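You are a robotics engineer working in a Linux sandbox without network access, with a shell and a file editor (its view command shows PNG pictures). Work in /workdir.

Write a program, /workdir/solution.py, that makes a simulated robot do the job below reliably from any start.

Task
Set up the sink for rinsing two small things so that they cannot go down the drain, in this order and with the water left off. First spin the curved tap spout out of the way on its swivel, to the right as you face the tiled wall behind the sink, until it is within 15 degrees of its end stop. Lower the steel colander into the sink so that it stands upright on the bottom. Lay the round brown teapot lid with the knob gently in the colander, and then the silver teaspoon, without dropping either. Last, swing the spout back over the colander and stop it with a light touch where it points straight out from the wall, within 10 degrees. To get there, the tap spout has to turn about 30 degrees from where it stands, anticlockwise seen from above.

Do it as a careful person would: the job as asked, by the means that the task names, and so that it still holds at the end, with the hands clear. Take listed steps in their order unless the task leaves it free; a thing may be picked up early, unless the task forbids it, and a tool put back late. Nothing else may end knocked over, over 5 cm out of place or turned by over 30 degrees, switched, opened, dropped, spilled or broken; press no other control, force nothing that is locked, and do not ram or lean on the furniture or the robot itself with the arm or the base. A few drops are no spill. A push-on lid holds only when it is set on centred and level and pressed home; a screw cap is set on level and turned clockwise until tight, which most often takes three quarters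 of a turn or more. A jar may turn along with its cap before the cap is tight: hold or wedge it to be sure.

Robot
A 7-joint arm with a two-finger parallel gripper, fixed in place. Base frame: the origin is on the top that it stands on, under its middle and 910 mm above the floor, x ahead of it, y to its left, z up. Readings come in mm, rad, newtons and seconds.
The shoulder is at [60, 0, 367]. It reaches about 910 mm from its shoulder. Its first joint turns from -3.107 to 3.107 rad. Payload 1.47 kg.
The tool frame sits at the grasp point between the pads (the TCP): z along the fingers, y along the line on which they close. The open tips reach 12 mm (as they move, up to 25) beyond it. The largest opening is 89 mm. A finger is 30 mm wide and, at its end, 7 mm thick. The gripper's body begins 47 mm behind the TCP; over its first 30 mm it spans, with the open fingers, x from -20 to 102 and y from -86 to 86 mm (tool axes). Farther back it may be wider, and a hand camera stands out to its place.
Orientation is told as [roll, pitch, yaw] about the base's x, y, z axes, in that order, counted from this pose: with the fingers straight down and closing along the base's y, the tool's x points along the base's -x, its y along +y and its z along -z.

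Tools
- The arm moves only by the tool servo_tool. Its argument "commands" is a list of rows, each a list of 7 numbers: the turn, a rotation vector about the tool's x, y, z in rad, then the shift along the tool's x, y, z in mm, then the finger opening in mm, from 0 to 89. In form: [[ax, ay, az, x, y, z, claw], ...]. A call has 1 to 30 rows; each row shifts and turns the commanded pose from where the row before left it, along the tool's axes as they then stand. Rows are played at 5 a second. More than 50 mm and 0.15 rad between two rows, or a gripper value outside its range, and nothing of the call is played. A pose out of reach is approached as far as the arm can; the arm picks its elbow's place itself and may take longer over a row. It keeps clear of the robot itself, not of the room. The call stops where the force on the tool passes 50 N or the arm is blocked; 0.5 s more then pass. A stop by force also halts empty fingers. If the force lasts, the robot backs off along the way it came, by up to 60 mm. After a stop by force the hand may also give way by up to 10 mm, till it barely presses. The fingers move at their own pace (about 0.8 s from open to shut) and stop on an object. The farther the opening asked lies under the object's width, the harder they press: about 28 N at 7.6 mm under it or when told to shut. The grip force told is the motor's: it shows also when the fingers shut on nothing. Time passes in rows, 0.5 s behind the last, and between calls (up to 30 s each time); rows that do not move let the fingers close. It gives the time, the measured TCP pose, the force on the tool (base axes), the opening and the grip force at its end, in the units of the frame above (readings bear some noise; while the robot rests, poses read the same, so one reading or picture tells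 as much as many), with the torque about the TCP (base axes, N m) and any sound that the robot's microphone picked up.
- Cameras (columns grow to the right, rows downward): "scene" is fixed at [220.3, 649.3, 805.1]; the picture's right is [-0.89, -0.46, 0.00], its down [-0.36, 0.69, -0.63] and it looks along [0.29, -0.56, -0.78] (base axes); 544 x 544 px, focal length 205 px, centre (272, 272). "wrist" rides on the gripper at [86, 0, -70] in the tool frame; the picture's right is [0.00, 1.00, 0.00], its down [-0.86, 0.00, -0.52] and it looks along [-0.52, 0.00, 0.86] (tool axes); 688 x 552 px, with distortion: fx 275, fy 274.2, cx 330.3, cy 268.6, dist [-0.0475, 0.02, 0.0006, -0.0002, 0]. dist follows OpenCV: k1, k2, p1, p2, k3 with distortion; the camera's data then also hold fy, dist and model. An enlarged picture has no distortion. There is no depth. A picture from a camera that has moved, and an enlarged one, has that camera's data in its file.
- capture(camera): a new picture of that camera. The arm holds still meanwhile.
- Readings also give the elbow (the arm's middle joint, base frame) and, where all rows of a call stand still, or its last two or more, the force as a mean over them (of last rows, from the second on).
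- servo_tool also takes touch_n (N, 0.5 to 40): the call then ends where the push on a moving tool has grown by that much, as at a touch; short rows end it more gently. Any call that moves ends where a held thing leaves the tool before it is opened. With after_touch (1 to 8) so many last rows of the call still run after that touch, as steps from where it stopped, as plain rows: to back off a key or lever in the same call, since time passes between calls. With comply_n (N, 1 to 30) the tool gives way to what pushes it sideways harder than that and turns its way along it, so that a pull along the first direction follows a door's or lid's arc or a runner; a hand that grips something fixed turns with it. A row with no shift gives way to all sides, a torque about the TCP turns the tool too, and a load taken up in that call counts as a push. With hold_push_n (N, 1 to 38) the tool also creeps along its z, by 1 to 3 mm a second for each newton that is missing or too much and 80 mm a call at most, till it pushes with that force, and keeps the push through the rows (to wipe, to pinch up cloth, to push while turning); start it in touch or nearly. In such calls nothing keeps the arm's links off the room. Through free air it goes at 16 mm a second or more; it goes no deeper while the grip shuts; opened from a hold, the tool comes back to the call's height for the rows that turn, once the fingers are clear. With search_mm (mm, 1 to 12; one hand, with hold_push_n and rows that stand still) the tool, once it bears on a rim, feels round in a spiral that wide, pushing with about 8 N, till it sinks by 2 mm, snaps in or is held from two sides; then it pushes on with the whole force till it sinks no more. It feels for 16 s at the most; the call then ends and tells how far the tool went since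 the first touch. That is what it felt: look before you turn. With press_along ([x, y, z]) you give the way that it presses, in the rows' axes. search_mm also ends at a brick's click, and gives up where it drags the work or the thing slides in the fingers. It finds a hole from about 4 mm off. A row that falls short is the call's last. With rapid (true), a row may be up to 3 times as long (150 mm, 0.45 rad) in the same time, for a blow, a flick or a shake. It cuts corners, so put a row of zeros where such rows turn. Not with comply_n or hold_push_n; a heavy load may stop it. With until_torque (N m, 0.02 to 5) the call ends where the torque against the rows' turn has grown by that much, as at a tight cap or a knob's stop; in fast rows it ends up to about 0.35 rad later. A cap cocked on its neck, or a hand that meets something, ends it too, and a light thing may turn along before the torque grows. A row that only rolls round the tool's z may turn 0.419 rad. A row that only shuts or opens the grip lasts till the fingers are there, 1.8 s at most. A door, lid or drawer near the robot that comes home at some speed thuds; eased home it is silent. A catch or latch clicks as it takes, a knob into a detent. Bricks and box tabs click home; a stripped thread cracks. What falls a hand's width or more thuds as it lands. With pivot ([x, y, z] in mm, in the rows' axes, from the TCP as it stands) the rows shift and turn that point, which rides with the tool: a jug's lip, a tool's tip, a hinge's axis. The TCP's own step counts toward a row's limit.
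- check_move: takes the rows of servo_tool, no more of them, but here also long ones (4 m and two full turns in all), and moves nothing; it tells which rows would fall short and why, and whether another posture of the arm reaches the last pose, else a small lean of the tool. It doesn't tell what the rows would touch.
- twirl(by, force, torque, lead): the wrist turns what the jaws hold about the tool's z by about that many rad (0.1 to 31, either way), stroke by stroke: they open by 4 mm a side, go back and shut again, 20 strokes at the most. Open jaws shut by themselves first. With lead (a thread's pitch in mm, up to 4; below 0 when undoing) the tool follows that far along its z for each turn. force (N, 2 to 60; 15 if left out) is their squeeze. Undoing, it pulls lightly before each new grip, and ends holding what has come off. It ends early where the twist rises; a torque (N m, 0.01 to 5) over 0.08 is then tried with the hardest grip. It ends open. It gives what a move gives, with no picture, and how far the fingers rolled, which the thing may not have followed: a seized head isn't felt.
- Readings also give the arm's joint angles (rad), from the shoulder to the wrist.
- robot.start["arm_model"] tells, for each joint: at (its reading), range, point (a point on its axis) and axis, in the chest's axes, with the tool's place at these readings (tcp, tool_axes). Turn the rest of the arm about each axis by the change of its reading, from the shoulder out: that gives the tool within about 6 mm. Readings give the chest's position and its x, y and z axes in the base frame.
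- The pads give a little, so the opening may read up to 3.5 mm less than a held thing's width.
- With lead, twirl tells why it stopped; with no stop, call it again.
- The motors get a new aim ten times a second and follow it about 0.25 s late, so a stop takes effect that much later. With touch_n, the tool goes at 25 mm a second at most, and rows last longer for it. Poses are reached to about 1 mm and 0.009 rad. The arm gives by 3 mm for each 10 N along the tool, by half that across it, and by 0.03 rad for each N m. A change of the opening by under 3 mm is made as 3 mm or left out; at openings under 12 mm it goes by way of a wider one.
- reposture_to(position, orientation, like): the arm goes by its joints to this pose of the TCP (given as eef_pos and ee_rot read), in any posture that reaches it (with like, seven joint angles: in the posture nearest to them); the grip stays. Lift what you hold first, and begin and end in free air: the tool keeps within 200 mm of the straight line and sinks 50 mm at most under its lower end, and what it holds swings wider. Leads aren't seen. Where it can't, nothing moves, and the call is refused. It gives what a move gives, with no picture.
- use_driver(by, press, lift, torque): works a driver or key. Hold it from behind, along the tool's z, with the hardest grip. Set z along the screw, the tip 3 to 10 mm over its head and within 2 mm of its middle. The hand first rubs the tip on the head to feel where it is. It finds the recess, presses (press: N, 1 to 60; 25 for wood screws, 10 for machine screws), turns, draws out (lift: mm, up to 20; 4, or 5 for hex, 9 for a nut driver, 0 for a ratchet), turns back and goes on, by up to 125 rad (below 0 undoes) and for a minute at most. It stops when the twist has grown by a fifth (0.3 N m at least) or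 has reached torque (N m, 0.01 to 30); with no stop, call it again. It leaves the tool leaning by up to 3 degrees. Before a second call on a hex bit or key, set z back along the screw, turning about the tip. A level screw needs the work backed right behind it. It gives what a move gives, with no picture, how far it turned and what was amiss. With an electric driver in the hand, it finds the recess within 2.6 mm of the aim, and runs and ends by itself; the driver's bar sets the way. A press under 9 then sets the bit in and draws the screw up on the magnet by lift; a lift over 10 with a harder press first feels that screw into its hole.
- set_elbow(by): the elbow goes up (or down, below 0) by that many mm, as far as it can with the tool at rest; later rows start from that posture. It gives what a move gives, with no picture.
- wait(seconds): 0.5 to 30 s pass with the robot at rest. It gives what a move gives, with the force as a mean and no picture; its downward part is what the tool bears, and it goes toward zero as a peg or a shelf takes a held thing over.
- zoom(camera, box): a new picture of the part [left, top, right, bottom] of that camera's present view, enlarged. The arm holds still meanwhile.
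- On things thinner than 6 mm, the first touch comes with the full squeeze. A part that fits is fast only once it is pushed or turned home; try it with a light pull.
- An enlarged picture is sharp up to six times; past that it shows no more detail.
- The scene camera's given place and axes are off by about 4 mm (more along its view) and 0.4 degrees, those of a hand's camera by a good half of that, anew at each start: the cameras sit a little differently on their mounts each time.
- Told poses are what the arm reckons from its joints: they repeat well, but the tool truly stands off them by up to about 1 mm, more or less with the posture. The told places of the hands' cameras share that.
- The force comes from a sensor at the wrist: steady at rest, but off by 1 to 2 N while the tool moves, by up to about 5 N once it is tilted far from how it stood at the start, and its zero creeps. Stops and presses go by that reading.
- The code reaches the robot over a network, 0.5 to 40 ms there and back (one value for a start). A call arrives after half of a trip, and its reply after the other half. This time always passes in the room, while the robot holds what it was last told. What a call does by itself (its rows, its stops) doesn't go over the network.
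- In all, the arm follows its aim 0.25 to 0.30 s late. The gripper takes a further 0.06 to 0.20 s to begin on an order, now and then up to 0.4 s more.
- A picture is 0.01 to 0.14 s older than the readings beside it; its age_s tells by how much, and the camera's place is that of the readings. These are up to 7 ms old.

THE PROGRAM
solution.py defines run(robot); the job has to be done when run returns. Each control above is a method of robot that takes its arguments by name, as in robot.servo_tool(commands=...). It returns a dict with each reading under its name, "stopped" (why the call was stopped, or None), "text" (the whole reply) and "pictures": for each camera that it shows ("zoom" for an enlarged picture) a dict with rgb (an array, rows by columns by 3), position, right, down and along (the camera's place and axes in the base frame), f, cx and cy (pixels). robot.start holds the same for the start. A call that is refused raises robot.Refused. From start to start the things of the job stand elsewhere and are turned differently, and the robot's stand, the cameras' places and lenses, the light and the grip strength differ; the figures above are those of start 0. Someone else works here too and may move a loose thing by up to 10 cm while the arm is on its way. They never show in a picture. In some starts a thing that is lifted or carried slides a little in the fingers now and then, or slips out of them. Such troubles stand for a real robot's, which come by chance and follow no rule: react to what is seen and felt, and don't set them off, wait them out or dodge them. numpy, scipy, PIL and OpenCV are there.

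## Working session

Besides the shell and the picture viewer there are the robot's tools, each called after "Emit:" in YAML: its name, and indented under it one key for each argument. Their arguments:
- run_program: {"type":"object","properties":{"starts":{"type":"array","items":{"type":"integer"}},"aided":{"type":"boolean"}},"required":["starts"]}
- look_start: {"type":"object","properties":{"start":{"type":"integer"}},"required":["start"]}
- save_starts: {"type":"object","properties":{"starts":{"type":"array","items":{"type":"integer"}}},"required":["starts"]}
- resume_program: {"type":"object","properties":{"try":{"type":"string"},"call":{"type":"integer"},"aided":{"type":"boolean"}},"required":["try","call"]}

Start 0 reads:
time: 0.0
eef_pos: [549.7, 6.5, 278.2]
ee_rot: [0.0, 0.0, -0.002]
contact_force: [0.0, 0.0, 0.0]
wrist_torque: [0.0, 0.0, 0.0]
gripper_width: 88.9
gripper_force: 0.0
joint angles: [-1.262, 0.937, 1.637, 1.972, -0.958, 1.388, -2.464]
elbow: [181.1, -206.9, 542.8]
chest position: [-0.1, -0.1, 367.1]
chest axes: [[1.0, 0.0, 0.0], [0.0, 1.0, 0.0], [0.0, 0.0, 1.0]]
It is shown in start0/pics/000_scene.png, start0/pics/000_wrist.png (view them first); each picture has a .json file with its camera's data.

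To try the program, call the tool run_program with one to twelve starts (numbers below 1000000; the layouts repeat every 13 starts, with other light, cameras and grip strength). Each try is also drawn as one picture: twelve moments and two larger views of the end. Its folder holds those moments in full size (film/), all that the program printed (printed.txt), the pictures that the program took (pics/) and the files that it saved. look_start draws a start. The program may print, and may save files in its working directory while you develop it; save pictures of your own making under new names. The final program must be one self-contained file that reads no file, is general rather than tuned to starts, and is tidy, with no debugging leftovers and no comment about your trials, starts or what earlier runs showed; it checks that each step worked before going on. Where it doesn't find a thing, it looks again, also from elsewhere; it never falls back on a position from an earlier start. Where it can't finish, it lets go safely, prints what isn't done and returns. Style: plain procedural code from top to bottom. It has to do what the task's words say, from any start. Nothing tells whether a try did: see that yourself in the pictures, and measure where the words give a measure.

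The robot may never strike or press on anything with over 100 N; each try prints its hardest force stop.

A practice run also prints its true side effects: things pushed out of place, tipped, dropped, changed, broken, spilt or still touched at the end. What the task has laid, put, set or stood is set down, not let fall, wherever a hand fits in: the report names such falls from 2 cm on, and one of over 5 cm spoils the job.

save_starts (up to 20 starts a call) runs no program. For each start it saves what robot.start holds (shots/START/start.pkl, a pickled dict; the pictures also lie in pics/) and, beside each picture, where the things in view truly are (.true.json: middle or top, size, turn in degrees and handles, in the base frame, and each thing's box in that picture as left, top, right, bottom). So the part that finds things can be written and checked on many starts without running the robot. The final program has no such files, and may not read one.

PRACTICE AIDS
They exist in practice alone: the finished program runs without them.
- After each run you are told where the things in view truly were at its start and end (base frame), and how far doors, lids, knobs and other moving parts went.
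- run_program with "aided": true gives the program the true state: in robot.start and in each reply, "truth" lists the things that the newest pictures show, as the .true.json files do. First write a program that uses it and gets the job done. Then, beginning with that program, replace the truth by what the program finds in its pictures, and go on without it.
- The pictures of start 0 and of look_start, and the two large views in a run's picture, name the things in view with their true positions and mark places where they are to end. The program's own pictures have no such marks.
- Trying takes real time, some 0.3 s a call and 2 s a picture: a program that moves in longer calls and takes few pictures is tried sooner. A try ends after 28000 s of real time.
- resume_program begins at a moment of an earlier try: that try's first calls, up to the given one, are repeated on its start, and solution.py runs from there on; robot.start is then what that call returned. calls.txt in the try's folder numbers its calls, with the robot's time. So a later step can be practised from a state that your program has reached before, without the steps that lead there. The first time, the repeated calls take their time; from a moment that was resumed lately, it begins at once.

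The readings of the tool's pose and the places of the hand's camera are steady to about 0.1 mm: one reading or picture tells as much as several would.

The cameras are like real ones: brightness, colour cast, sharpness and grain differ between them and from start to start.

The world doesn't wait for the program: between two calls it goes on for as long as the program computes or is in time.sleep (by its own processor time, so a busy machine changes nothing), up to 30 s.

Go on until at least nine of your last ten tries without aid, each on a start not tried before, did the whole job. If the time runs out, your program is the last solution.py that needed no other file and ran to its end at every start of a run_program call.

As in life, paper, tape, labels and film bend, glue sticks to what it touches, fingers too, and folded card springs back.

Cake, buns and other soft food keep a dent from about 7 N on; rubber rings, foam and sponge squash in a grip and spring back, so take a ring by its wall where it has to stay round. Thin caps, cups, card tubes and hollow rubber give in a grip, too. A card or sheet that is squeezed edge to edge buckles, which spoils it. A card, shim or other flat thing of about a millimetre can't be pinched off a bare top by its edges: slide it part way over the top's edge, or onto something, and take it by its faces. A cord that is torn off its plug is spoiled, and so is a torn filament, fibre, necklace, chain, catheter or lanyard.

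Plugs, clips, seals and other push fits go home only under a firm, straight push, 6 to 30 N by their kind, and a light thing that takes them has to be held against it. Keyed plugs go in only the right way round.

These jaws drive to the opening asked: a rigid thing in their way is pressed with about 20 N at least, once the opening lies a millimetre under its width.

```bash
cd /workdir; ls -laR . | head -50; cat start0/pics/*.json; nproc; free -g; python3 -V; pip list 2>/dev/null
```

```text
.:
total 16
drwxr-xr-x  4 agent agent 4096 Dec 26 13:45 .
drwxr-xr-x 22 root  root  4096 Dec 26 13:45 ..
drwxr-xr-x  2 agent agent 4096 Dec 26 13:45 pics
drwxr-xr-x  3 agent agent 4096 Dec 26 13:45 start0

./pics:
total 8
drwxr-xr-x 2 agent agent 4096 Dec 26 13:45 .
drwxr-xr-x 4 agent agent 4096 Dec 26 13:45 ..

./start0:
total 12
drwxr-xr-x 3 agent agent 4096 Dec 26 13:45 .
drwxr-xr-x 4 agent agent 4096 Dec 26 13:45 ..
drwxr-xr-x 2 agent agent 4096 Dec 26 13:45 pics

./start0/pics:
total 1056
drwxr-xr-x 2 agent agent   4096 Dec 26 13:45 .
drwxr-xr-x 3 agent agent   4096 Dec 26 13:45 ..
-rw-r--r-- 1 agent agent    196 Jan  1  1970 000_scene.json
-rw-r--r-- 1 agent agent 492971 Jan  1  1970 000_scene.png
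-rw-r--r-- 1 agent agent    268 Jan  1  1970 000_wrist.json
-rw-r--r-- 1 agent agent 566929 Jan  1  1970 000_wrist.png
{"position": [220.3, 649.3, 805.1], "right": [-0.8872, -0.4613, 0.0], "down": [-0.3576, 0.6878, -0.6317], "along": [0.2914, -0.5605, -0.7752], "f": 205.0, "cx": 272.0, "cy": 272.0, "age_s": 0.046}{"position": [463.6, 7.2, 348.5], "right": [0.0011, 1.0, 0.0006], "down": [0.8549, -0.0012, 0.5188], "along": [0.5188, -0.0001, -0.8549], "f": 275.0, "cx": 330.3, "cy": 268.6, "fy": 274.2, "dist": [-0.0475, 0.02, 0.0006, -0.0002, 0], "model": "radial", "age_s": 0.043}2
               total        used        free      shared  buff/cache   available
Mem:               3           0           3           0           0           3
Swap:              0           0           0
Python 3.13.15
```

View /workdir/start0/pics/000_scene.png

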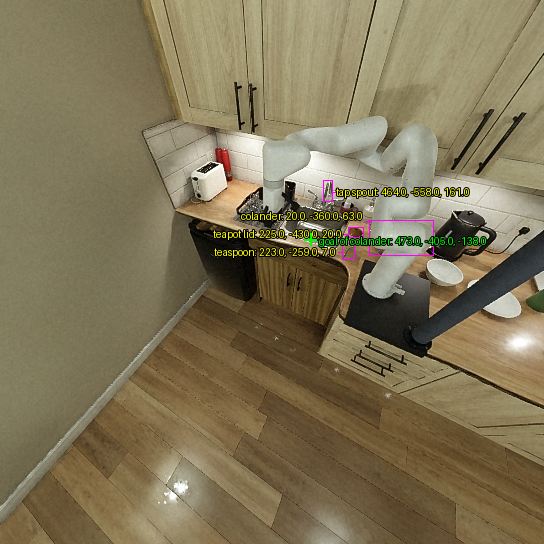

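View /workdir/start0/pics/000_wrist.png

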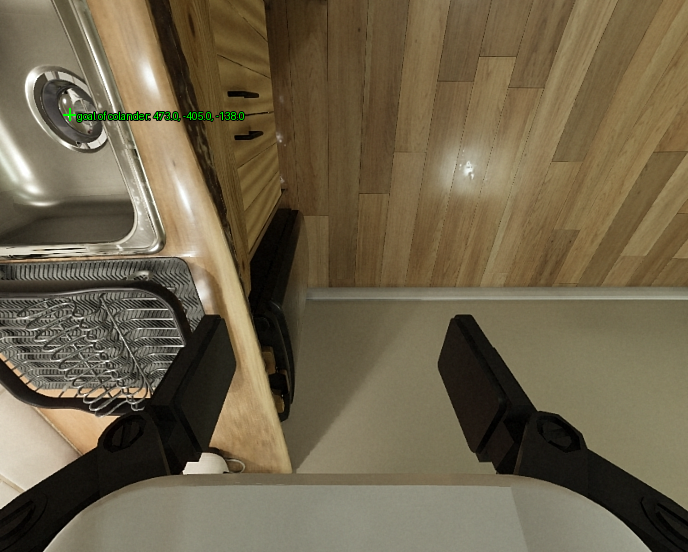

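Emit:
save_starts:
  starts: [0,1,2,3,4,5,6,7,8,9,10,11,12,13,14,15,16,17,18,19]

```text
shots/0: start.pkl, pics/000_scene.true.json, pics/000_wrist.true.json
shots/1: start.pkl, pics/000_scene.true.json, pics/000_wrist.true.json
shots/2: start.pkl, pics/000_scene.true.json, pics/000_wrist.true.json
shots/3: start.pkl, pics/000_scene.true.json, pics/000_wrist.true.json
shots/4: start.pkl, pics/000_scene.true.json, pics/000_wrist.true.json
shots/5: start.pkl, pics/000_scene.true.json, pics/000_wrist.true.json
shots/6: start.pkl, pics/000_scene.true.json, pics/000_wrist.true.json
shots/7: start.pkl, pics/000_scene.true.json, pics/000_wrist.true.json
shots/8: start.pkl, pics/000_scene.true.json, pics/000_wrist.true.json
shots/9: start.pkl, pics/000_scene.true.json, pics/000_wrist.true.json
shots/10: start.pkl, pics/000_scene.true.json, pics/000_wrist.true.json
shots/11: start.pkl, pics/000_scene.true.json, pics/000_wrist.true.json
shots/12: start.pkl, pics/000_scene.true.json, pics/000_wrist.true.json
shots/13: start.pkl, pics/000_scene.true.json, pics/000_wrist.true.json
shots/14: start.pkl, pics/000_scene.true.json, pics/000_wrist.true.json
shots/15: start.pkl, pics/000_scene.true.json, pics/000_wrist.true.json
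shots/16: start.pkl, pics/000_scene.true.json, pics/000_wrist.true.json
shots/17: start.pkl, pics/000_scene.true.json, pics/000_wrist.true.json
shots/18: start.pkl, pics/000_scene.true.json, pics/000_wrist.true.json
shots/19: start.pkl, pics/000_scene.true.json, pics/000_wrist.true.json
```

Emit:
look_start:
  start: 1

```text
time: 0.0
eef_pos: [664.9, 26.1, 277.8]
ee_rot: [0.0, 0.0, 0.0]
contact_force: [0.0, 0.0, 0.0]
wrist_torque: [0.0, 0.0, 0.0]
gripper_width: 88.7
gripper_force: 0.0
joint angles: [-0.614, 0.693, 0.916, 1.482, -0.565, 1.244, -2.77]
elbow: [257.0, -88.0, 571.7]
chest position: [0.0, 0.2, 367.1]
chest axes: [[1.0, 0.0, 0.0], [0.0, 1.0, 0.0], [0.0, 0.0, 1.0]]
pictures: runs/002_start1/pics/000_scene.png, runs/002_start1/pics/000_wrist.png
```

```bash
cd /workdir; ls -R shots/0 runs; for i in 0 1; do cat shots/$i/pics/*.true.json; echo; done; python3 -c "
import pickle
d=pickle.load(open('shots/0/start.pkl','rb'))
for k,v in d.items():
    if k=='pictures':
        for c,p in v.items():
            print(c,{a:(b if a!='rgb' else b.shape) for a,b in p.items()})
    else: print(k,v)
"; python3 -c "
import numpy,scipy,cv2,PIL;print(numpy.__version__,scipy.__version__,cv2.__version__,PIL.__version__)"; python3 -c "import matplotlib"; python3 -c "import sklearn"; python3 -c "import torch"; which gcc g++ cc
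```

```text
runs:
002_start1

runs/002_start1:
pics

runs/002_start1/pics:
000_scene.json
000_scene.png
000_wrist.json
000_wrist.png

shots/0:
pics
start.pkl

shots/0/pics:
000_scene.json
000_scene.png
000_scene.true.json
000_wrist.json
000_wrist.png
000_wrist.true.json
{"time_s": 0.0, "things": [{"name": "tap spout", "centre": [464.0, -558.0, 161.0], "handles": [[458.0, -545.0, 203.0]], "moves": "turns", "axis": [0.0, 0.0, 1.0], "pivot": [482.0, -596.0, 55.0], "now": 25.0, "shut_open": [8.0, 60.0], "box": [323, 180, 332, 201]}, {"name": "colander", "centre": [20.0, -360.0, 63.0], "size": [300.0, 236.0, 125.0], "yaw": -180.0, "tilt": 0, "foot_top_z": [0.0, 125.0], "handles": [[-127.0, -360.0, 121.0], [167.0, -360.0, 121.0]], "box": [369, 220, 433, 255]}, {"name": "sink", "top": [473.0, -405.0, -138.0], "size": [240.0, 220.0], "yaw": -180.0}, {"name": "teapot lid", "centre": [225.0, -430.0, 20.0], "size": [86.0, 86.0, 40.0], "yaw": -180.0, "tilt": 0, "foot_top_z": [0.0, 40.0], "handles": [[225.0, -430.0, 36.0]], "box": [348, 227, 363, 237]}, {"name": "teaspoon", "centre": [223.0, -259.0, 7.0], "size": [140.0, 29.0, 14.0], "yaw": -99.0, "tilt": 0, "foot_top_z": [0.0, 14.0], "handles": [[226.0, -240.0, 7.0]], "box": [342, 243, 354, 259]}]}{"time_s": 0.0, "things": [{"name": "tap spout", "centre": [464.0, -558.0, 161.0], "handles": [[458.0, -545.0, 203.0]], "moves": "turns", "axis": [0.0, 0.0, 1.0], "pivot": [482.0, -596.0, 55.0], "now": 25.0, "shut_open": [8.0, 60.0]}, {"name": "colander", "centre": [20.0, -360.0, 63.0], "size": [300.0, 236.0, 125.0], "yaw": -180.0, "tilt": 0, "foot_top_z": [0.0, 125.0], "handles": [[-127.0, -360.0, 121.0], [167.0, -360.0, 121.0]]}, {"name": "sink", "top": [473.0, -405.0, -138.0], "size": [240.0, 220.0], "yaw": -180.0}, {"name": "teapot lid",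 "centre": [225.0, -430.0, 20.0], "size": [86.0, 86.0, 40.0], "yaw": -180.0, "tilt": 0, "foot_top_z": [0.0, 40.0], "handles": [[225.0, -430.0, 36.0]]}, {"name": "teaspoon", "centre": [223.0, -259.0, 7.0], "size": [140.0, 29.0, 14.0], "yaw": -99.0, "tilt": 0, "foot_top_z": [0.0, 14.0], "handles": [[226.0, -240.0, 7.0]]}]}
{"time_s": 0.0, "things": [{"name": "tap spout", "centre": [464.0, -558.0, 161.0], "handles": [[458.0, -545.0, 203.0]], "moves": "turns", "axis": [0.0, 0.0, 1.0], "pivot": [482.0, -596.0, 55.0], "now": 25.0, "shut_open": [8.0, 60.0], "box": [266, 197, 279, 224]}, {"name": "colander", "centre": [20.0, -360.0, 63.0], "size": [300.0, 236.0, 125.0], "yaw": -180.0, "tilt": 0, "foot_top_z": [0.0, 125.0], "handles": [[-127.0, -360.0, 121.0], [167.0, -360.0, 121.0]], "box": [335, 222, 386, 266]}, {"name": "sink", "top": [473.0, -405.0, -138.0], "size": [240.0, 220.0], "yaw": -180.0}, {"name": "teapot lid", "centre": [230.0, -384.0, 20.0], "size": [86.0, 86.0, 40.0], "yaw": -88.0, "tilt": 0, "foot_top_z": [0.0, 40.0], "handles": [[230.0, -384.0, 36.0]], "box": [310, 247, 328, 259]}, {"name": "teaspoon", "centre": [309.0, -202.0, 7.0], "size": [140.0, 29.0, 14.0], "yaw": 5.0, "tilt": 0, "foot_top_z": [0.0, 14.0], "handles": [[290.0, -204.0, 7.0]], "box": [287, 274, 320, 278]}]}{"time_s": 0.0, "things": [{"name": "tap spout", "centre": [464.0, -558.0, 161.0], "handles": [[458.0, -545.0, 203.0]], "moves": "turns", "axis": [0.0, 0.0, 1.0], "pivot": [482.0, -596.0, 55.0], "now": 25.0, "shut_open": [8.0, 60.0]}, {"name": "colander", "centre": [20.0, -360.0, 63.0], "size": [300.0, 236.0, 125.0], "yaw": -180.0, "tilt": 0, "foot_top_z": [0.0, 125.0], "handles": [[-127.0, -360.0, 121.0], [167.0, -360.0, 121.0]]}, {"name": "sink", "top": [473.0, -405.0, -138.0], "size": [240.0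, 220.0], "yaw": -180.0}, {"name": "teapot lid", "centre": [230.0, -384.0, 20.0], "size": [86.0, 86.0, 40.0], "yaw": -88.0, "tilt": 0, "foot_top_z": [0.0, 40.0], "handles": [[230.0, -384.0, 36.0]]}, {"name": "teaspoon", "centre": [309.0, -202.0, 7.0], "size": [140.0, 29.0, 14.0], "yaw": 5.0, "tilt": 0, "foot_top_z": [0.0, 14.0], "handles": [[290.0, -204.0, 7.0]]}]}
stopped None
text time: 0.0
eef_pos: [549.7, 6.5, 278.2]
ee_rot: [0.0, 0.0, -0.002]
contact_force: [0.0, 0.0, 0.0]
wrist_torque: [0.0, 0.0, 0.0]
gripper_width: 88.9
gripper_force: 0.0
joint angles: [-1.262, 0.937, 1.637, 1.972, -0.958, 1.388, -2.464]
elbow: [181.1, -206.9, 542.8]
chest position: [-0.1, -0.1, 367.1]
chest axes: [[1.0, 0.0, 0.0], [0.0, 1.0, 0.0], [0.0, 0.0, 1.0]]
time 0.0
eef_pos [549.7, 6.5, 278.2]
ee_rot [0.0, 0.0, -0.002]
contact_force [0.0, 0.0, 0.0]
wrist_torque [0.0, 0.0, 0.0]
gripper_width 88.9
gripper_force 0.0
joint angles [-1.262, 0.937, 1.637, 1.972, -0.958, 1.388, -2.464]
elbow [181.1, -206.9, 542.8]
chest position [-0.1, -0.1, 367.1]
chest axes [[1.0, 0.0, 0.0], [0.0, 1.0, 0.0], [0.0, 0.0, 1.0]]
scene {'position': array([220.3, 649.3, 805.1]), 'right': array([-0.8872, -0.4613,  0.    ]), 'down': array([-0.3576,  0.6878, -0.6317]), 'along': array([ 0.2914, -0.5605, -0.7752]), 'f': 205.0, 'cx': 272.0, 'cy': 272.0, 'age_s': 0.046, 'rgb': (544, 544, 3)}
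wrist {'position': array([463.6,   7.2, 348.5]), 'right': array([1.1e-03, 1.0e+00, 6.0e-04]), 'down': array([ 0.8549, -0.0012,  0.5188]), 'along': array([ 5.188e-01, -1.000e-04, -8.549e-01]), 'f': 275.0, 'cx': 330.3, 'cy': 268.6, 'fy': 274.2, 'dist': array([-0.0475,  0.02  ,  0.0006, -0.0002,  0.    ]), 'model': 'radial', 'age_s': 0.043, 'rgb': (552, 688, 3)}
arm_model {'at': [-1.26135, 0.93811, 1.63799, 1.97187, -0.95853, 1.38823, -2.46458], 'range': [[-3.05433, 3.05433], [-2.02458, 2.05949], [-3.05433, 3.05433], [-0.05236, 3.15905], [-3.05433, 3.05433], [-1.65806, 3.10669], [-3.05433, 3.05433]], 'point': [[60.0, 0.0, 0.0], [60.0, 0.0, 0.0], [132.0, -225.1, 173.3], [181.2, -207.1, 176.1], [490.2, -41.1, 157.9], [490.2, -41.1, 157.9], [549.6, 6.4, 61.0]], 'axis': [[0.0, 0.0, 1.0], [0.9525, 0.3046, 0.0], [0.2456, -0.7681, 0.5913], [-0.2436, 0.5415, 0.8046], [0.7679, 0.6145, -0.1811], [-0.6248, 0.7808, -0.0004], [0.0006, 0.0001, -1.0]], 'slides': [False, False, False, False, False, False, False], 'tcp': [549.6, 6.4, -88.8], 'tool_axes': [[-1.0, 0.0021, -0.0006], [0.0021, 1.0, 0.0001], [0.0006, 0.0001, -1.0]]}
2.3.5 1.16.1 4.12.0 12.3.0Traceback (most recent call last):
  File "<string>", line 1, in <module>
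    import matplotlib
ModuleNotFoundError: No module named 'matplotlib'
Traceback (most recent call last):
  File "<string>", line 1, in <module>
    import sklearn
ModuleNotFoundError: No module named 'sklearn'
Traceback (most recent call last):
  File "<string>", line 1, in <module>
    import torch
ModuleNotFoundError: No module named 'torch'
which: no gcc in (/usr/local/sbin:/usr/local/bin:/usr/sbin:/usr/bin:/sbin:/bin)
which: no g++ in (/usr/local/sbin:/usr/local/bin:/usr/sbin:/usr/bin:/sbin:/bin)
which: no cc in (/usr/local/sbin:/usr/local/bin:/usr/sbin:/usr/bin:/sbin:/bin)
```

View /workdir/runs/002_start1/pics/000_scene.png

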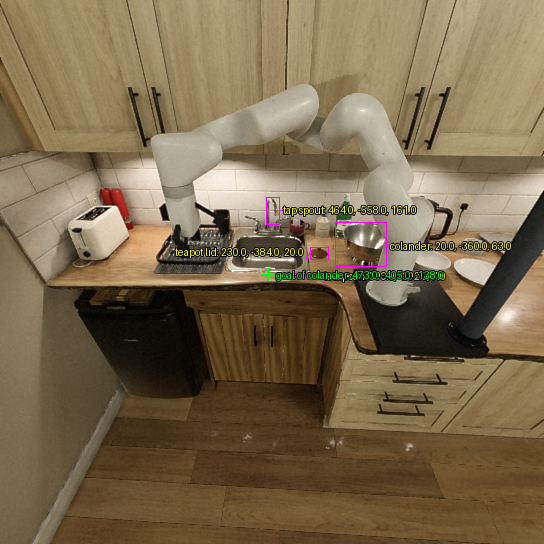

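```bash
cd /workdir; cat > tab.py <<'E'
import json,pickle,sys
for i in range(20):
    t=json.load(open(f'shots/{i}/pics/000_scene.true.json'))['things']
    d=pickle.load(open(f'shots/{i}/start.pkl','rb'))
    s=f"{i:2d} eef{d['eef_pos']} cam{d['pictures']['scene']['position']} f{d['pictures']['scene']['f']} {d['pictures']['scene']['rgb'].shape} wf {d['pictures']['wrist']['f']} {d['pictures']['wrist']['rgb'].shape}\n    "
    for o in t:
        if o['name']=='tap spout': s+=f"tap{o['pivot']} {o['now']} {o['shut_open']} h{o['handles']}"
        elif o['name']=='sink': s+=f" sink{o['top']} {o['yaw']}"
        else: s+=f" {o['name'][:7]}{o['centre'][:2]} {o['yaw']}"
    print(s)
E
python3 tab.py; python3 -c "
import cv2,numpy as np
ims=[cv2.imread(f'shots/{i}/pics/000_scene.png') for i in range(12)]
ims=[cv2.resize(i,(500,500)) for i in ims]
cv2.imwrite('m.png',np.vstack([np.hstack(ims[k*4:k*4+4]) for k in range(3)]))
"
```

```text
 0 eef[549.7, 6.5, 278.2] cam[220.3 649.3 805.1] f205.0 (544, 544, 3) wf 275.0 (552, 688, 3)
    tap[482.0, -596.0, 55.0] 25.0 [8.0, 60.0] h[[458.0, -545.0, 203.0]] colande[20.0, -360.0] -180.0 sink[473.0, -405.0, -138.0] -180.0 teapot [225.0, -430.0] -180.0 teaspoo[223.0, -259.0] -99.0
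 1 eef[664.9, 26.1, 277.8] cam[400.1 649.  645.3] f256.7 (544, 544, 3) wf 275.0 (552, 688, 3)
    tap[482.0, -596.0, 55.0] 25.0 [8.0, 60.0] h[[458.0, -545.0, 203.0]] colande[20.0, -360.0] -180.0 sink[473.0, -405.0, -138.0] -180.0 teapot [230.0, -384.0] -88.0 teaspoo[309.0, -202.0] 5.0Traceback (most recent call last):
  File "/workdir/tab.py", line 9, in <module>
    else: s+=f" {o['name'][:7]}{o['centre'][:2]} {o['yaw']}"
                                                  ~^^^^^^^
KeyError: 'yaw'
```

View /workdir/m.png

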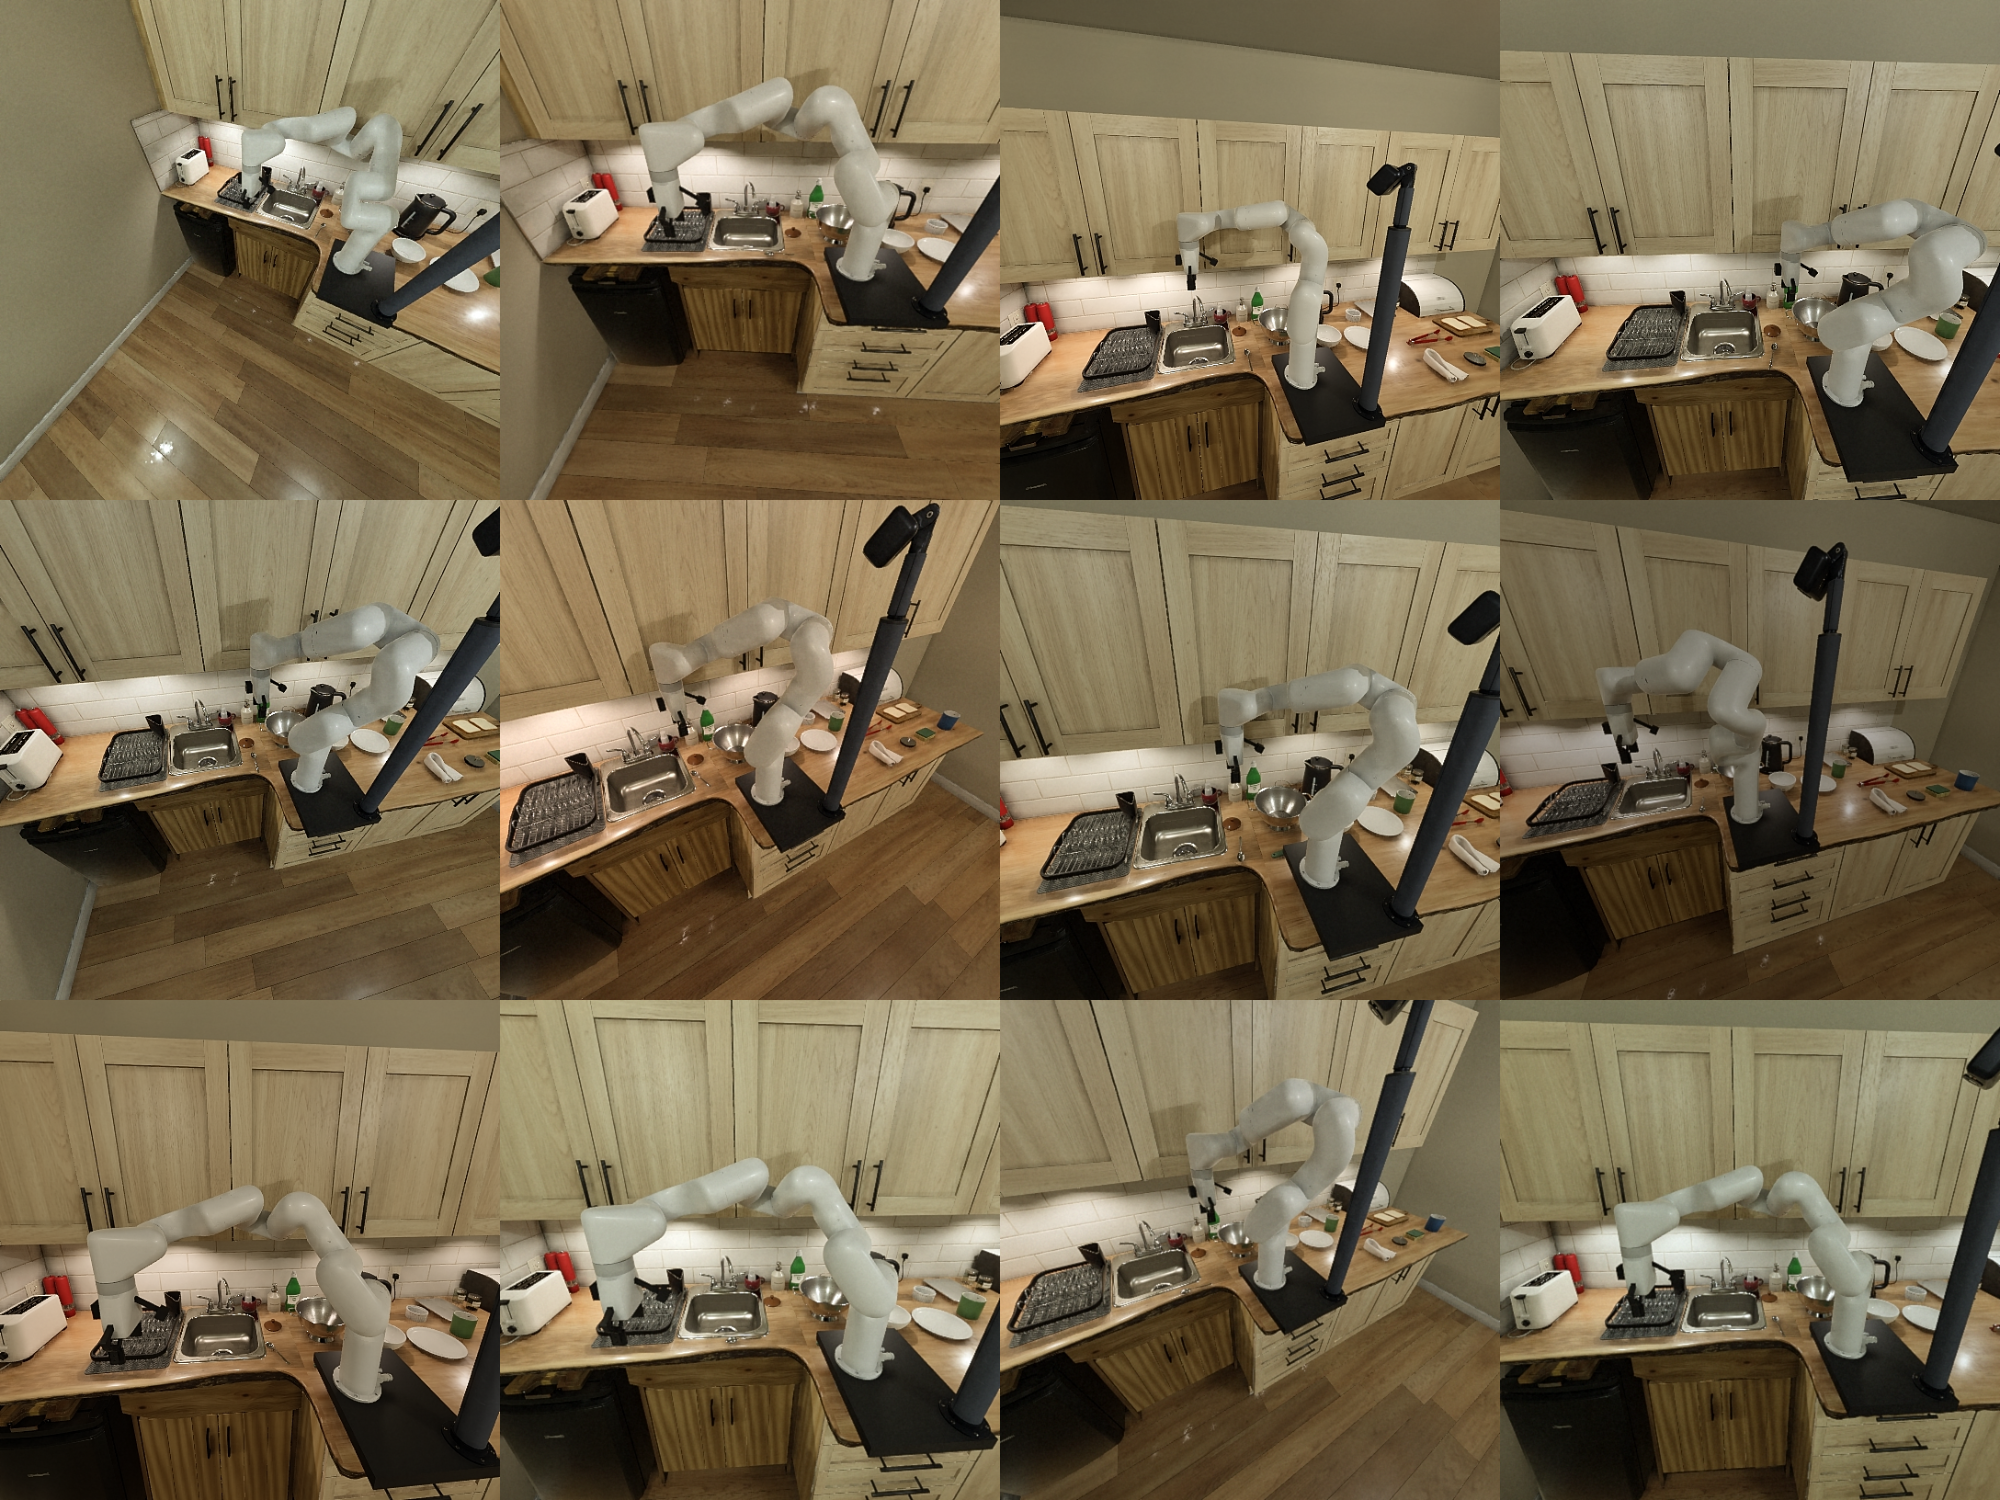

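```bash
cd /workdir; sed -i "s/{o\['yaw'\]}\"$/{o.get('yaw')}\"/; s/s+=f\" {o\['name'\]\[:7\]}/s+=f\" {o['name'][:17]}/" tab.py; python3 tab.py; cat shots/2/pics/000_scene.true.json; for i in $(seq 0 19); do python3 -c "
import pickle
d=pickle.load(open('shots/$i/start.pkl','rb'))
print($i,d['joint angles'],d['elbow'],d['ee_rot'],d['chest position'],d['pictures']['wrist']['f'],d['pictures']['wrist']['cx'],d['pictures']['wrist']['dist'])"; done
```

```text
 0 eef[549.7, 6.5, 278.2] cam[220.3 649.3 805.1] f205.0 (544, 544, 3) wf 275.0 (552, 688, 3)
    tap[482.0, -596.0, 55.0] 25.0 [8.0, 60.0] h[[458.0, -545.0, 203.0]] colander[20.0, -360.0] -180.0 sink[473.0, -405.0, -138.0] -180.0 teapot lid[225.0, -430.0] -180.0 teaspoon[223.0, -259.0] -99.0
 1 eef[664.9, 26.1, 277.8] cam[400.1 649.  645.3] f256.7 (544, 544, 3) wf 275.0 (552, 688, 3)
    tap[482.0, -596.0, 55.0] 25.0 [8.0, 60.0] h[[458.0, -545.0, 203.0]] colander[20.0, -360.0] -180.0 sink[473.0, -405.0, -138.0] -180.0 teapot lid[230.0, -384.0] -88.0 teaspoon[309.0, -202.0] 5.0
 2 eef[459.9, -218.8, 439.9] cam[399.8 648.8 805.7] f241.9 (544, 544, 3) wf 275.0 (552, 688, 3)
    tap[482.0, -596.0, 55.0] 25.0 [8.0, 60.0] h[[458.0, -545.0, 203.0]] colander[20.0, -360.0] 180.0 sink[473.0, -405.0, -138.0] 180.0 teapot lid[231.0, -455.0] -1.0 teaspoon[220.0, -230.0] -90.0 right food cupboa[626.0, -337.0] None left crockery cup[184.0, -337.0] None
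 3 eef[198.0, -252.0, 312.6] cam[399.9 498.9 805.5] f246.3 (544, 544, 3) wf 275.0 (552, 688, 3)
    tap[482.0, -596.0, 55.0] 25.0 [8.0, 60.0] h[[458.0, -545.0, 203.0]] colander[20.0, -360.0] -180.0 sink[473.0, -405.0, -138.0] -180.0 teapot lid[228.0, -378.0] -1.0 teaspoon[249.0, -231.0] -109.0 soap pump[192.0, -571.0] None dish brush[-10.0, -185.0] -174.0 dish soap[95.0, -575.0] -172.0 spray cap[331.0, -594.0] 180.0 soap dispenser[192.0, -588.0] -180.0
 4 eef[205.4, -246.4, 312.4] cam[399.8 499.1 805.2] f236.3 (544, 544, 3) wf 275.0 (552, 688, 3)
    tap[482.0, -596.0, 55.0] 25.0 [8.0, 60.0] h[[458.0, -545.0, 203.0]] colander[20.0, -360.0] -180.0 sink[473.0, -405.0, -138.0] -180.0 teapot lid[237.0, -381.0] -4.0 teaspoon[220.0, -230.0] -90.0 soap pump[192.0, -571.0] None dish brush[-10.0, -185.0] -174.0 dish soap[95.0, -575.0] -172.0 spray cap[331.0, -594.0] 180.0 soap dispenser[192.0, -588.0] -180.0
 5 eef[287.6, -253.7, 333.6] cam[399.6 499.2 805.2] f255.6 (544, 544, 3) wf 275.0 (552, 688, 3)
    tap[482.0, -596.0, 55.0] 25.0 [8.0, 60.0] h[[458.0, -545.0, 203.0]] colander[20.0, -360.0] -180.0 sink[473.0, -405.0, -138.0] -180.0 teapot lid[225.0, -430.0] -180.0 teaspoon[245.0, -289.0] -70.0 soap pump[192.0, -571.0] None spray cap[331.0, -594.0] 180.0 left crockery cup[184.0, -337.0] None small pump spray[331.0, -594.0] 180.0 soap dispenser[192.0, -588.0] -180.0 dish soap[95.0, -575.0] -172.0
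 6 eef[298.6, -228.1, 376.5] cam[399.8 498.9 805.5] f269.8 (544, 544, 3) wf 275.0 (552, 688, 3)
    tap[532.0, -596.0, 55.0] 25.0 [8.0, 60.0] h[[508.0, -545.0, 203.0]] colander[70.0, -360.0] 180.0 sink[523.0, -405.0, -138.0] 180.0 teapot lid[291.0, -390.0] 174.0 teaspoon[278.0, -239.0] 80.0 left crockery cup[234.0, -337.0] None soap pump[242.0, -571.0] None
 7 eef[452.6, -99.1, 358.9] cam[219.7 648.9 645.6] f222.7 (544, 544, 3) wf 275.0 (552, 688, 3)
    tap[482.0, -596.0, 55.0] 25.0 [8.0, 60.0] h[[458.0, -545.0, 203.0]] colander[20.0, -360.0] 180.0 sink[473.0, -405.0, -138.0] 180.0 teapot lid[225.0, -430.0] 180.0 teaspoon[229.0, -232.0] 83.0
 8 eef[664.9, 11.5, 277.9] cam[399.9 498.8 645.7] f246.3 (544, 544, 3) wf 275.0 (552, 688, 3)
    tap[482.0, -596.0, 55.0] 25.0 [8.0, 60.0] h[[458.0, -545.0, 203.0]] colander[20.0, -360.0] -180.0 sink[473.0, -405.0, -138.0] -180.0 teapot lid[225.0, -430.0] -180.0 teaspoon[238.0, -251.0] -60.0
 9 eef[664.3, 29.7, 277.7] cam[400.  498.9 645.6] f254.5 (544, 544, 3) wf 275.0 (552, 688, 3)
    tap[482.0, -596.0, 55.0] 25.0 [8.0, 60.0] h[[458.0, -545.0, 203.0]] colander[20.0, -360.0] -180.0 sink[473.0, -405.0, -138.0] -180.0 teapot lid[243.0, -452.0] -173.0 teaspoon[385.0, -209.0] 9.0
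10 eef[212.2, -240.1, 312.7] cam[399.6 499.1 645.3] f220.4 (544, 544, 3) wf 275.0 (552, 688, 3)
    tap[482.0, -596.0, 55.0] 25.0 [8.0, 60.0] h[[458.0, -545.0, 203.0]] colander[20.0, -360.0] -180.0 sink[473.0, -405.0, -138.0] -180.0 teapot lid[238.0, -443.0] -106.0 teaspoon[319.0, -184.0] 0.0 soap pump[192.0, -571.0] None dish brush[-10.0, -185.0] -174.0 dish soap[95.0, -575.0] -172.0 spray cap[331.0, -594.0] 180.0 soap dispenser[192.0, -588.0] -180.0
11 eef[665.0, 9.5, 277.8] cam[400.  648.9 645.7] f271.4 (544, 544, 3) wf 275.0 (552, 688, 3)
    tap[482.0, -596.0, 55.0] 25.0 [8.0, 60.0] h[[458.0, -545.0, 203.0]] colander[20.0, -360.0] -180.0 sink[473.0, -405.0, -138.0] -180.0 teapot lid[241.0, -480.0] 101.0 teaspoon[230.0, -244.0] -80.0
12 eef[188.4, -259.2, 369.1] cam[399.7 499.3 805.1] f251.6 (544, 544, 3) wf 275.0 (552, 688, 3)
    tap[482.0, -596.0, 55.0] 25.0 [8.0, 60.0] h[[458.0, -545.0, 203.0]] colander[20.0, -360.0] -180.0 sink[473.0, -405.0, -138.0] -180.0 teapot lid[242.0, -471.0] -167.0 teaspoon[238.0, -252.0] 117.0 soap pump[192.0, -571.0] None left crockery cup[184.0, -337.0] None dish brush[-10.0, -185.0] -174.0 dish soap[95.0, -575.0] -172.0
13 eef[441.2, -141.4, 363.3] cam[220.  648.9 645.4] f280.7 (544, 544, 3) wf 275.0 (552, 688, 3)
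    tap[482.0, -596.0, 55.0] 25.0 [8.0, 60.0] h[[458.0, -545.0, 203.0]] colander[20.0, -360.0] 180.0 sink[473.0, -405.0, -138.0] 180.0 teapot lid[225.0, -430.0] 180.0 teaspoon[223.0, -259.0] -99.0
14 eef[308.2, -196.5, 343.0] cam[399.9 499.2 805.1] f222.3 (544, 544, 3) wf 275.0 (552, 688, 3)
    tap[482.0, -596.0, 55.0] 25.0 [8.0, 60.0] h[[458.0, -545.0, 203.0]] colander[20.0, -360.0] 180.0 sink[473.0, -405.0, -138.0] 180.0 teapot lid[230.0, -384.0] -88.0 teaspoon[309.0, -202.0] 4.0 soap pump[192.0, -571.0] None
15 eef[321.6, -222.9, 394.6] cam[400.1 649.  645.4] f228.3 (544, 544, 3) wf 275.0 (552, 688, 3)
    tap[482.0, -596.0, 55.0] 25.0 [8.0, 60.0] h[[458.0, -545.0, 203.0]] colander[20.0, -360.0] 180.0 sink[473.0, -405.0, -138.0] 180.0 teapot lid[231.0, -455.0] -1.0 teaspoon[220.0, -230.0] -90.0 left crockery cup[184.0, -337.0] None soap pump[192.0, -571.0] None
16 eef[231.7, -221.2, 388.7] cam[400.  498.9 805.6] f229.6 (544, 544, 3) wf 275.0 (552, 688, 3)
    tap[482.0, -596.0, 55.0] 25.0 [8.0, 60.0] h[[458.0, -545.0, 203.0]] colander[20.0, -360.0] -180.0 sink[473.0, -405.0, -138.0] -180.0 teapot lid[228.0, -378.0] -1.0 teaspoon[249.0, -231.0] -109.0 left crockery cup[184.0, -337.0] None soap pump[192.0, -571.0] None
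17 eef[549.5, 10.7, 277.6] cam[219.8 649.2 805.2] f213.5 (544, 544, 3) wf 275.0 (552, 688, 3)
    tap[482.0, -596.0, 55.0] 25.0 [8.0, 60.0] h[[458.0, -545.0, 203.0]] colander[20.0, -360.0] -180.0 sink[473.0, -405.0, -138.0] -180.0 teapot lid[237.0, -381.0] -4.0 teaspoon[220.0, -230.0] -90.0
18 eef[549.7, 7.3, 278.3] cam[399.9 649.  645.3] f249.6 (544, 544, 3) wf 275.0 (552, 688, 3)
    tap[482.0, -596.0, 55.0] 25.0 [8.0, 60.0] h[[458.0, -545.0, 203.0]] colander[20.0, -360.0] -180.0 sink[473.0, -405.0, -138.0] -180.0 teapot lid[225.0, -430.0] -180.0 teaspoon[245.0, -289.0] -70.0
19 eef[452.4, -100.2, 353.3] cam[220.1 648.9 645.5] f273.1 (544, 544, 3) wf 275.0 (552, 688, 3)
    tap[532.0, -596.0, 55.0] 25.0 [8.0, 60.0] h[[508.0, -545.0, 203.0]] colander[70.0, -360.0] 180.0 sink[523.0, -405.0, -138.0] 180.0 teapot lid[291.0, -390.0] 174.0 teaspoon[278.0, -239.0] 80.0
{"time_s": 0.0, "things": [{"name": "tap spout", "centre": [464.0, -558.0, 161.0], "handles": [[458.0, -545.0, 203.0]], "moves": "turns", "axis": [0.0, 0.0, 1.0], "pivot": [482.0, -596.0, 55.0], "now": 25.0, "shut_open": [8.0, 60.0], "box": [209, 321, 223, 345]}, {"name": "colander", "centre": [20.0, -360.0, 63.0], "size": [300.0, 236.0, 125.0], "yaw": 180.0, "tilt": 0, "foot_top_z": [0.0, 125.0], "handles": [[-127.0, -360.0, 121.0], [167.0, -360.0, 121.0]], "box": [275, 334, 316, 376]}, {"name": "sink", "top": [473.0, -405.0, -138.0], "size": [240.0, 220.0], "yaw": 180.0}, {"name": "teapot lid", "centre": [231.0, -455.0, 20.0], "size": [86.0, 86.0, 40.0], "yaw": -1.0, "tilt": 0, "foot_top_z": [0.0, 40.0], "handles": [[231.0, -455.0, 36.0]], "box": [252, 355, 268, 366]}, {"name": "teaspoon", "centre": [220.0, -230.0, 7.0], "size": [140.0, 29.0, 14.0], "yaw": -90.0, "tilt": 0, "foot_top_z": [0.0, 14.0], "handles":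 [[220.0, -211.0, 7.0]], "box": [266, 380, 275, 404]}, {"name": "right food cupboard door", "centre": [626.0, -337.0, 759.0], "handles": [[807.0, -290.0, 560.0]], "moves": "turns", "axis": [0.0, 0.0, 1.0], "pivot": [407.0, -328.0, 760.0], "now": 0.0, "shut_open": [0.0, 108.0], "box": [73, 121, 223, 301]}, {"name": "left crockery cupboard door", "centre": [184.0, -337.0, 759.0], "handles": [[2.0, -290.0, 560.0]], "moves": "turns", "axis": [0.0, 0.0, -1.0], "pivot": [402.0, -328.0, 760.0], "now": 0.0, "shut_open": [0.0, 108.0], "box": [215, 130, 329, 293]}]}0 [-1.262, 0.937, 1.637, 1.972, -0.958, 1.388, -2.464] [181.1, -206.9, 542.8] [0.0, 0.0, -0.002] [-0.1, -0.1, 367.1] 275.0 330.3 [-0.0475  0.02    0.0006 -0.0002  0.    ]
1 [-0.614, 0.693, 0.916, 1.482, -0.565, 1.244, -2.77] [257.0, -88.0, 571.7] [0.0, 0.0, 0.0] [0.0, 0.2, 367.1] 275.0 330.3 [-0.0475  0.02    0.0006 -0.0002  0.    ]
2 [-0.599, -0.079, 0.093, 1.805, 0.007, 1.414, 2.635] [87.0, -12.1, 663.0] [0.0, 0.0, -0.002] [-0.1, -0.0, 366.9] 275.0 330.3 [-0.0475  0.02    0.0006 -0.0002  0.    ]
3 [-1.176, -0.639, 0.094, 2.642, 0.061, 1.138, 2.016] [12.9, 123.9, 633.0] [0.0, 0.0, 0.0] [-0.1, -0.0, 367.0] 275.0 330.3 [-0.0475  0.02    0.0006 -0.0002  0.    ]
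4 [-1.147, -0.644, 0.094, 2.646, 0.068, 1.138, 2.046] [8.9, 124.1, 632.8] [0.003, -0.005, -0.003] [0.0, -0.1, 367.1] 275.0 330.3 [-0.0475  0.02    0.0006 -0.0002  0.    ]
5 [-0.949, -0.447, 0.099, 2.45, 0.045, 1.136, 2.26] [18.1, 68.2, 653.8] [-0.002, 0.0, 0.0] [-0.2, -0.1, 367.0] 275.0 330.3 [-0.0475  0.02    0.0006 -0.0002  0.    ]
6 [-0.88, -0.508, 0.096, 2.372, 0.049, 1.278, 2.332] [2.0, 78.1, 648.0] [0.0, 0.0, -0.002] [0.1, -0.0, 367.0] 275.0 330.3 [-0.0475  0.02    0.0006 -0.0002  0.    ]
7 [-1.737, -0.831, 1.124, 2.142, 0.735, 1.473, 2.272] [140.0, 190.9, 580.9] [-0.002, -0.002, 0.0] [0.1, 0.0, 367.0] 275.0 330.3 [-0.0475  0.02    0.0006 -0.0002  0.    ]
8 [-0.646, 0.696, 0.927, 1.484, -0.572, 1.25, -2.791] [255.0, -94.0, 570.8] [-0.002, 0.0, 0.002] [-0.2, 0.2, 366.9] 275.0 330.3 [-0.0475  0.02    0.0006 -0.0002  0.    ]
9 [-0.609, 0.689, 0.915, 1.485, -0.56, 1.243, -2.766] [256.9, -86.9, 572.9] [0.002, 0.0, 0.0] [0.0, 0.1, 367.0] 275.0 330.3 [-0.0475  0.02    0.0006 -0.0002  0.    ]
10 [-1.119, -0.651, 0.099, 2.649, 0.066, 1.143, 2.075] [5.1, 124.9, 632.1] [0.0, 0.0, 0.0] [-0.1, 0.0, 367.0] 275.0 330.3 [-0.0475  0.02    0.0006 -0.0002  0.    ]
11 [-0.651, 0.698, 0.93, 1.484, -0.574, 1.25, -2.793] [255.0, -95.0, 571.1] [0.0, 0.0, 0.0] [-0.1, 0.1, 366.9] 275.0 330.3 [-0.0475  0.02    0.0006 -0.0002  0.    ]
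12 [-1.232, -0.661, 0.096, 2.494, 0.061, 1.307, 1.969] [19.2, 132.1, 630.0] [0.0, 0.0, 0.0] [-0.1, 0.0, 367.1] 275.0 330.3 [-0.0475  0.02    0.0006 -0.0002  0.    ]
13 [-1.848, -0.82, 1.124, 2.126, 0.724, 1.478, 2.171] [160.0, 178.1, 583.9] [0.0, 0.0, 0.0] [-0.2, -0.1, 366.9] 275.0 330.3 [-0.0475  0.02    0.0006 -0.0002  0.    ]
14 [-0.927, -0.557, 0.22, 2.492, 0.122, 1.197, 2.356] [2.0, 95.8, 642.9] [-0.002, 0.0, 0.002] [0.1, -0.2, 367.1] 275.0 330.3 [-0.0475  0.02    0.0006 -0.0002  0.    ]
15 [-0.86, -0.463, 0.127, 2.285, 0.058, 1.319, 2.382] [9.9, 68.1, 652.1] [0.0, 0.001, -0.002] [-0.1, -0.1, 367.1] 275.0 330.3 [-0.0475  0.02    0.0006 -0.0002  0.    ]
16 [-1.044, -0.698, 0.099, 2.459, 0.065, 1.379, 2.161] [-10.0, 131.1, 625.1] [0.0, 0.0, 0.0] [-0.1, -0.1, 367.1] 275.0 330.3 [-0.0475  0.02    0.0006 -0.0002  0.    ]
17 [-1.257, 0.63, 1.487, 2.005, -0.689, 1.176, -2.623] [164.0, -150.7, 601.0] [-0.002, 0.0, -0.002] [-0.0, 0.0, 367.1] 275.0 330.3 [-0.0475  0.02    0.0006 -0.0002  0.    ]
18 [1.873, -0.681, -1.628, 1.998, -0.737, 1.206, -2.599] [166.0, -163.0, 592.9] [0.0, -0.002, -0.002] [-0.0, -0.0, 367.1] 275.0 330.3 [-0.0475  0.02    0.0006 -0.0002  0.    ]
19 [-1.772, -0.88, 1.136, 2.147, 0.777, 1.496, 2.236] [148.9, 198.0, 571.0] [0.0, 0.0, 0.002] [0.1, 0.0, 366.9] 275.0 330.3 [-0.0475  0.02    0.0006 -0.0002  0.    ]
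```

```bash
cd /workdir; mkdir -p dev; cat > dev/cam.py <<'E'
import json,numpy as np,cv2
def load(p):
    p=p.replace('.png','')
    c=json.load(open(p+'.json'))
    c={k:(np.array(v,float) if isinstance(v,list) else v) for k,v in c.items()}
    c['rgb']=cv2.imread(p+'.png')[:,:,::-1].copy()
    return c
def K(c): return np.array([[c['f'],0,c['cx']],[0,c.get('fy',c['f']),c['cy']],[0,0,1.]])
def Rm(c): return np.array([c['right'],c['down'],c['along']])
def proj(c,P):
    P=np.atleast_2d(np.array(P,float))
    q=(P-c['position'])@Rm(c).T
    x=q[:,0]/q[:,2];y=q[:,1]/q[:,2]
    if 'dist' in c:
        k1,k2,p1,p2,k3=c['dist'];r=x*x+y*y;s=1+k1*r+k2*r*r+k3*r**3
        x,y=x*s+2*p1*x*y+p2*(r+2*x*x),y*s+p1*(r+2*y*y)+2*p2*x*y
    return np.c_[x*c['f']+c['cx'],y*c.get('fy',c['f'])+c['cy']]
def ray(c,uv):
    uv=np.atleast_2d(np.array(uv,float))
    n=cv2.undistortPoints(uv[:,None],K(c),c.get('dist',np.zeros(5)))[:,0]
    d=np.c_[n,np.ones(len(n))]@Rm(c)
    return d/np.linalg.norm(d,axis=1)[:,None]
def hit(c,uv,ax,val):
    d=ray(c,uv);t=(val-c['position'][ax])/d[:,ax]
    return c['position']+d*t[:,None]
def tri(obs):
    A=np.zeros((3,3));b=np.zeros(3)
    for c,uv in obs:
        d=ray(c,uv)[0];M=np.eye(3)-np.outer(d,d);A+=M;b+=M@c['position']
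    return np.linalg.solve(A,b)
def ortho(c,x0,x1,y0,y1,z,s=1.0):
    xs=np.arange(x1,x0,-1/s);ys=np.arange(y0,y1,1/s)
    X,Y=np.meshgrid(xs,ys)
    uv=proj(c,np.c_[X.ravel(),Y.ravel(),np.full(X.size,z)]).astype(np.float32)
    return cv2.remap(c['rgb'],uv[:,0].reshape(X.shape),uv[:,1].reshape(X.shape),cv2.INTER_CUBIC)
E
cd dev; python3 -c "
from cam import *
c=load('../shots/1/pics/000_scene')
print(hit(c,[[280,153],[100,152],[450,155]],1,-328))
print(hit(c,[[467,333]],2,10))
"; cd ..; python3 -c "
import cv2,numpy as np
ims=[cv2.imread(f'shots/{i}/pics/000_wrist.png') for i in [2,3,5,6,12,15]]
cv2.imwrite('m.png',np.vstack([np.hstack(ims[k*3:k*3+3]) for k in range(2)]))
"
```

```text
[[ 418.7472736  -328.          452.25518653]
 [1071.00075827 -328.          449.43229148]
 [-164.86060911 -328.          451.43006115]]
[[-191.40115576   75.91098173   10.        ]]
```

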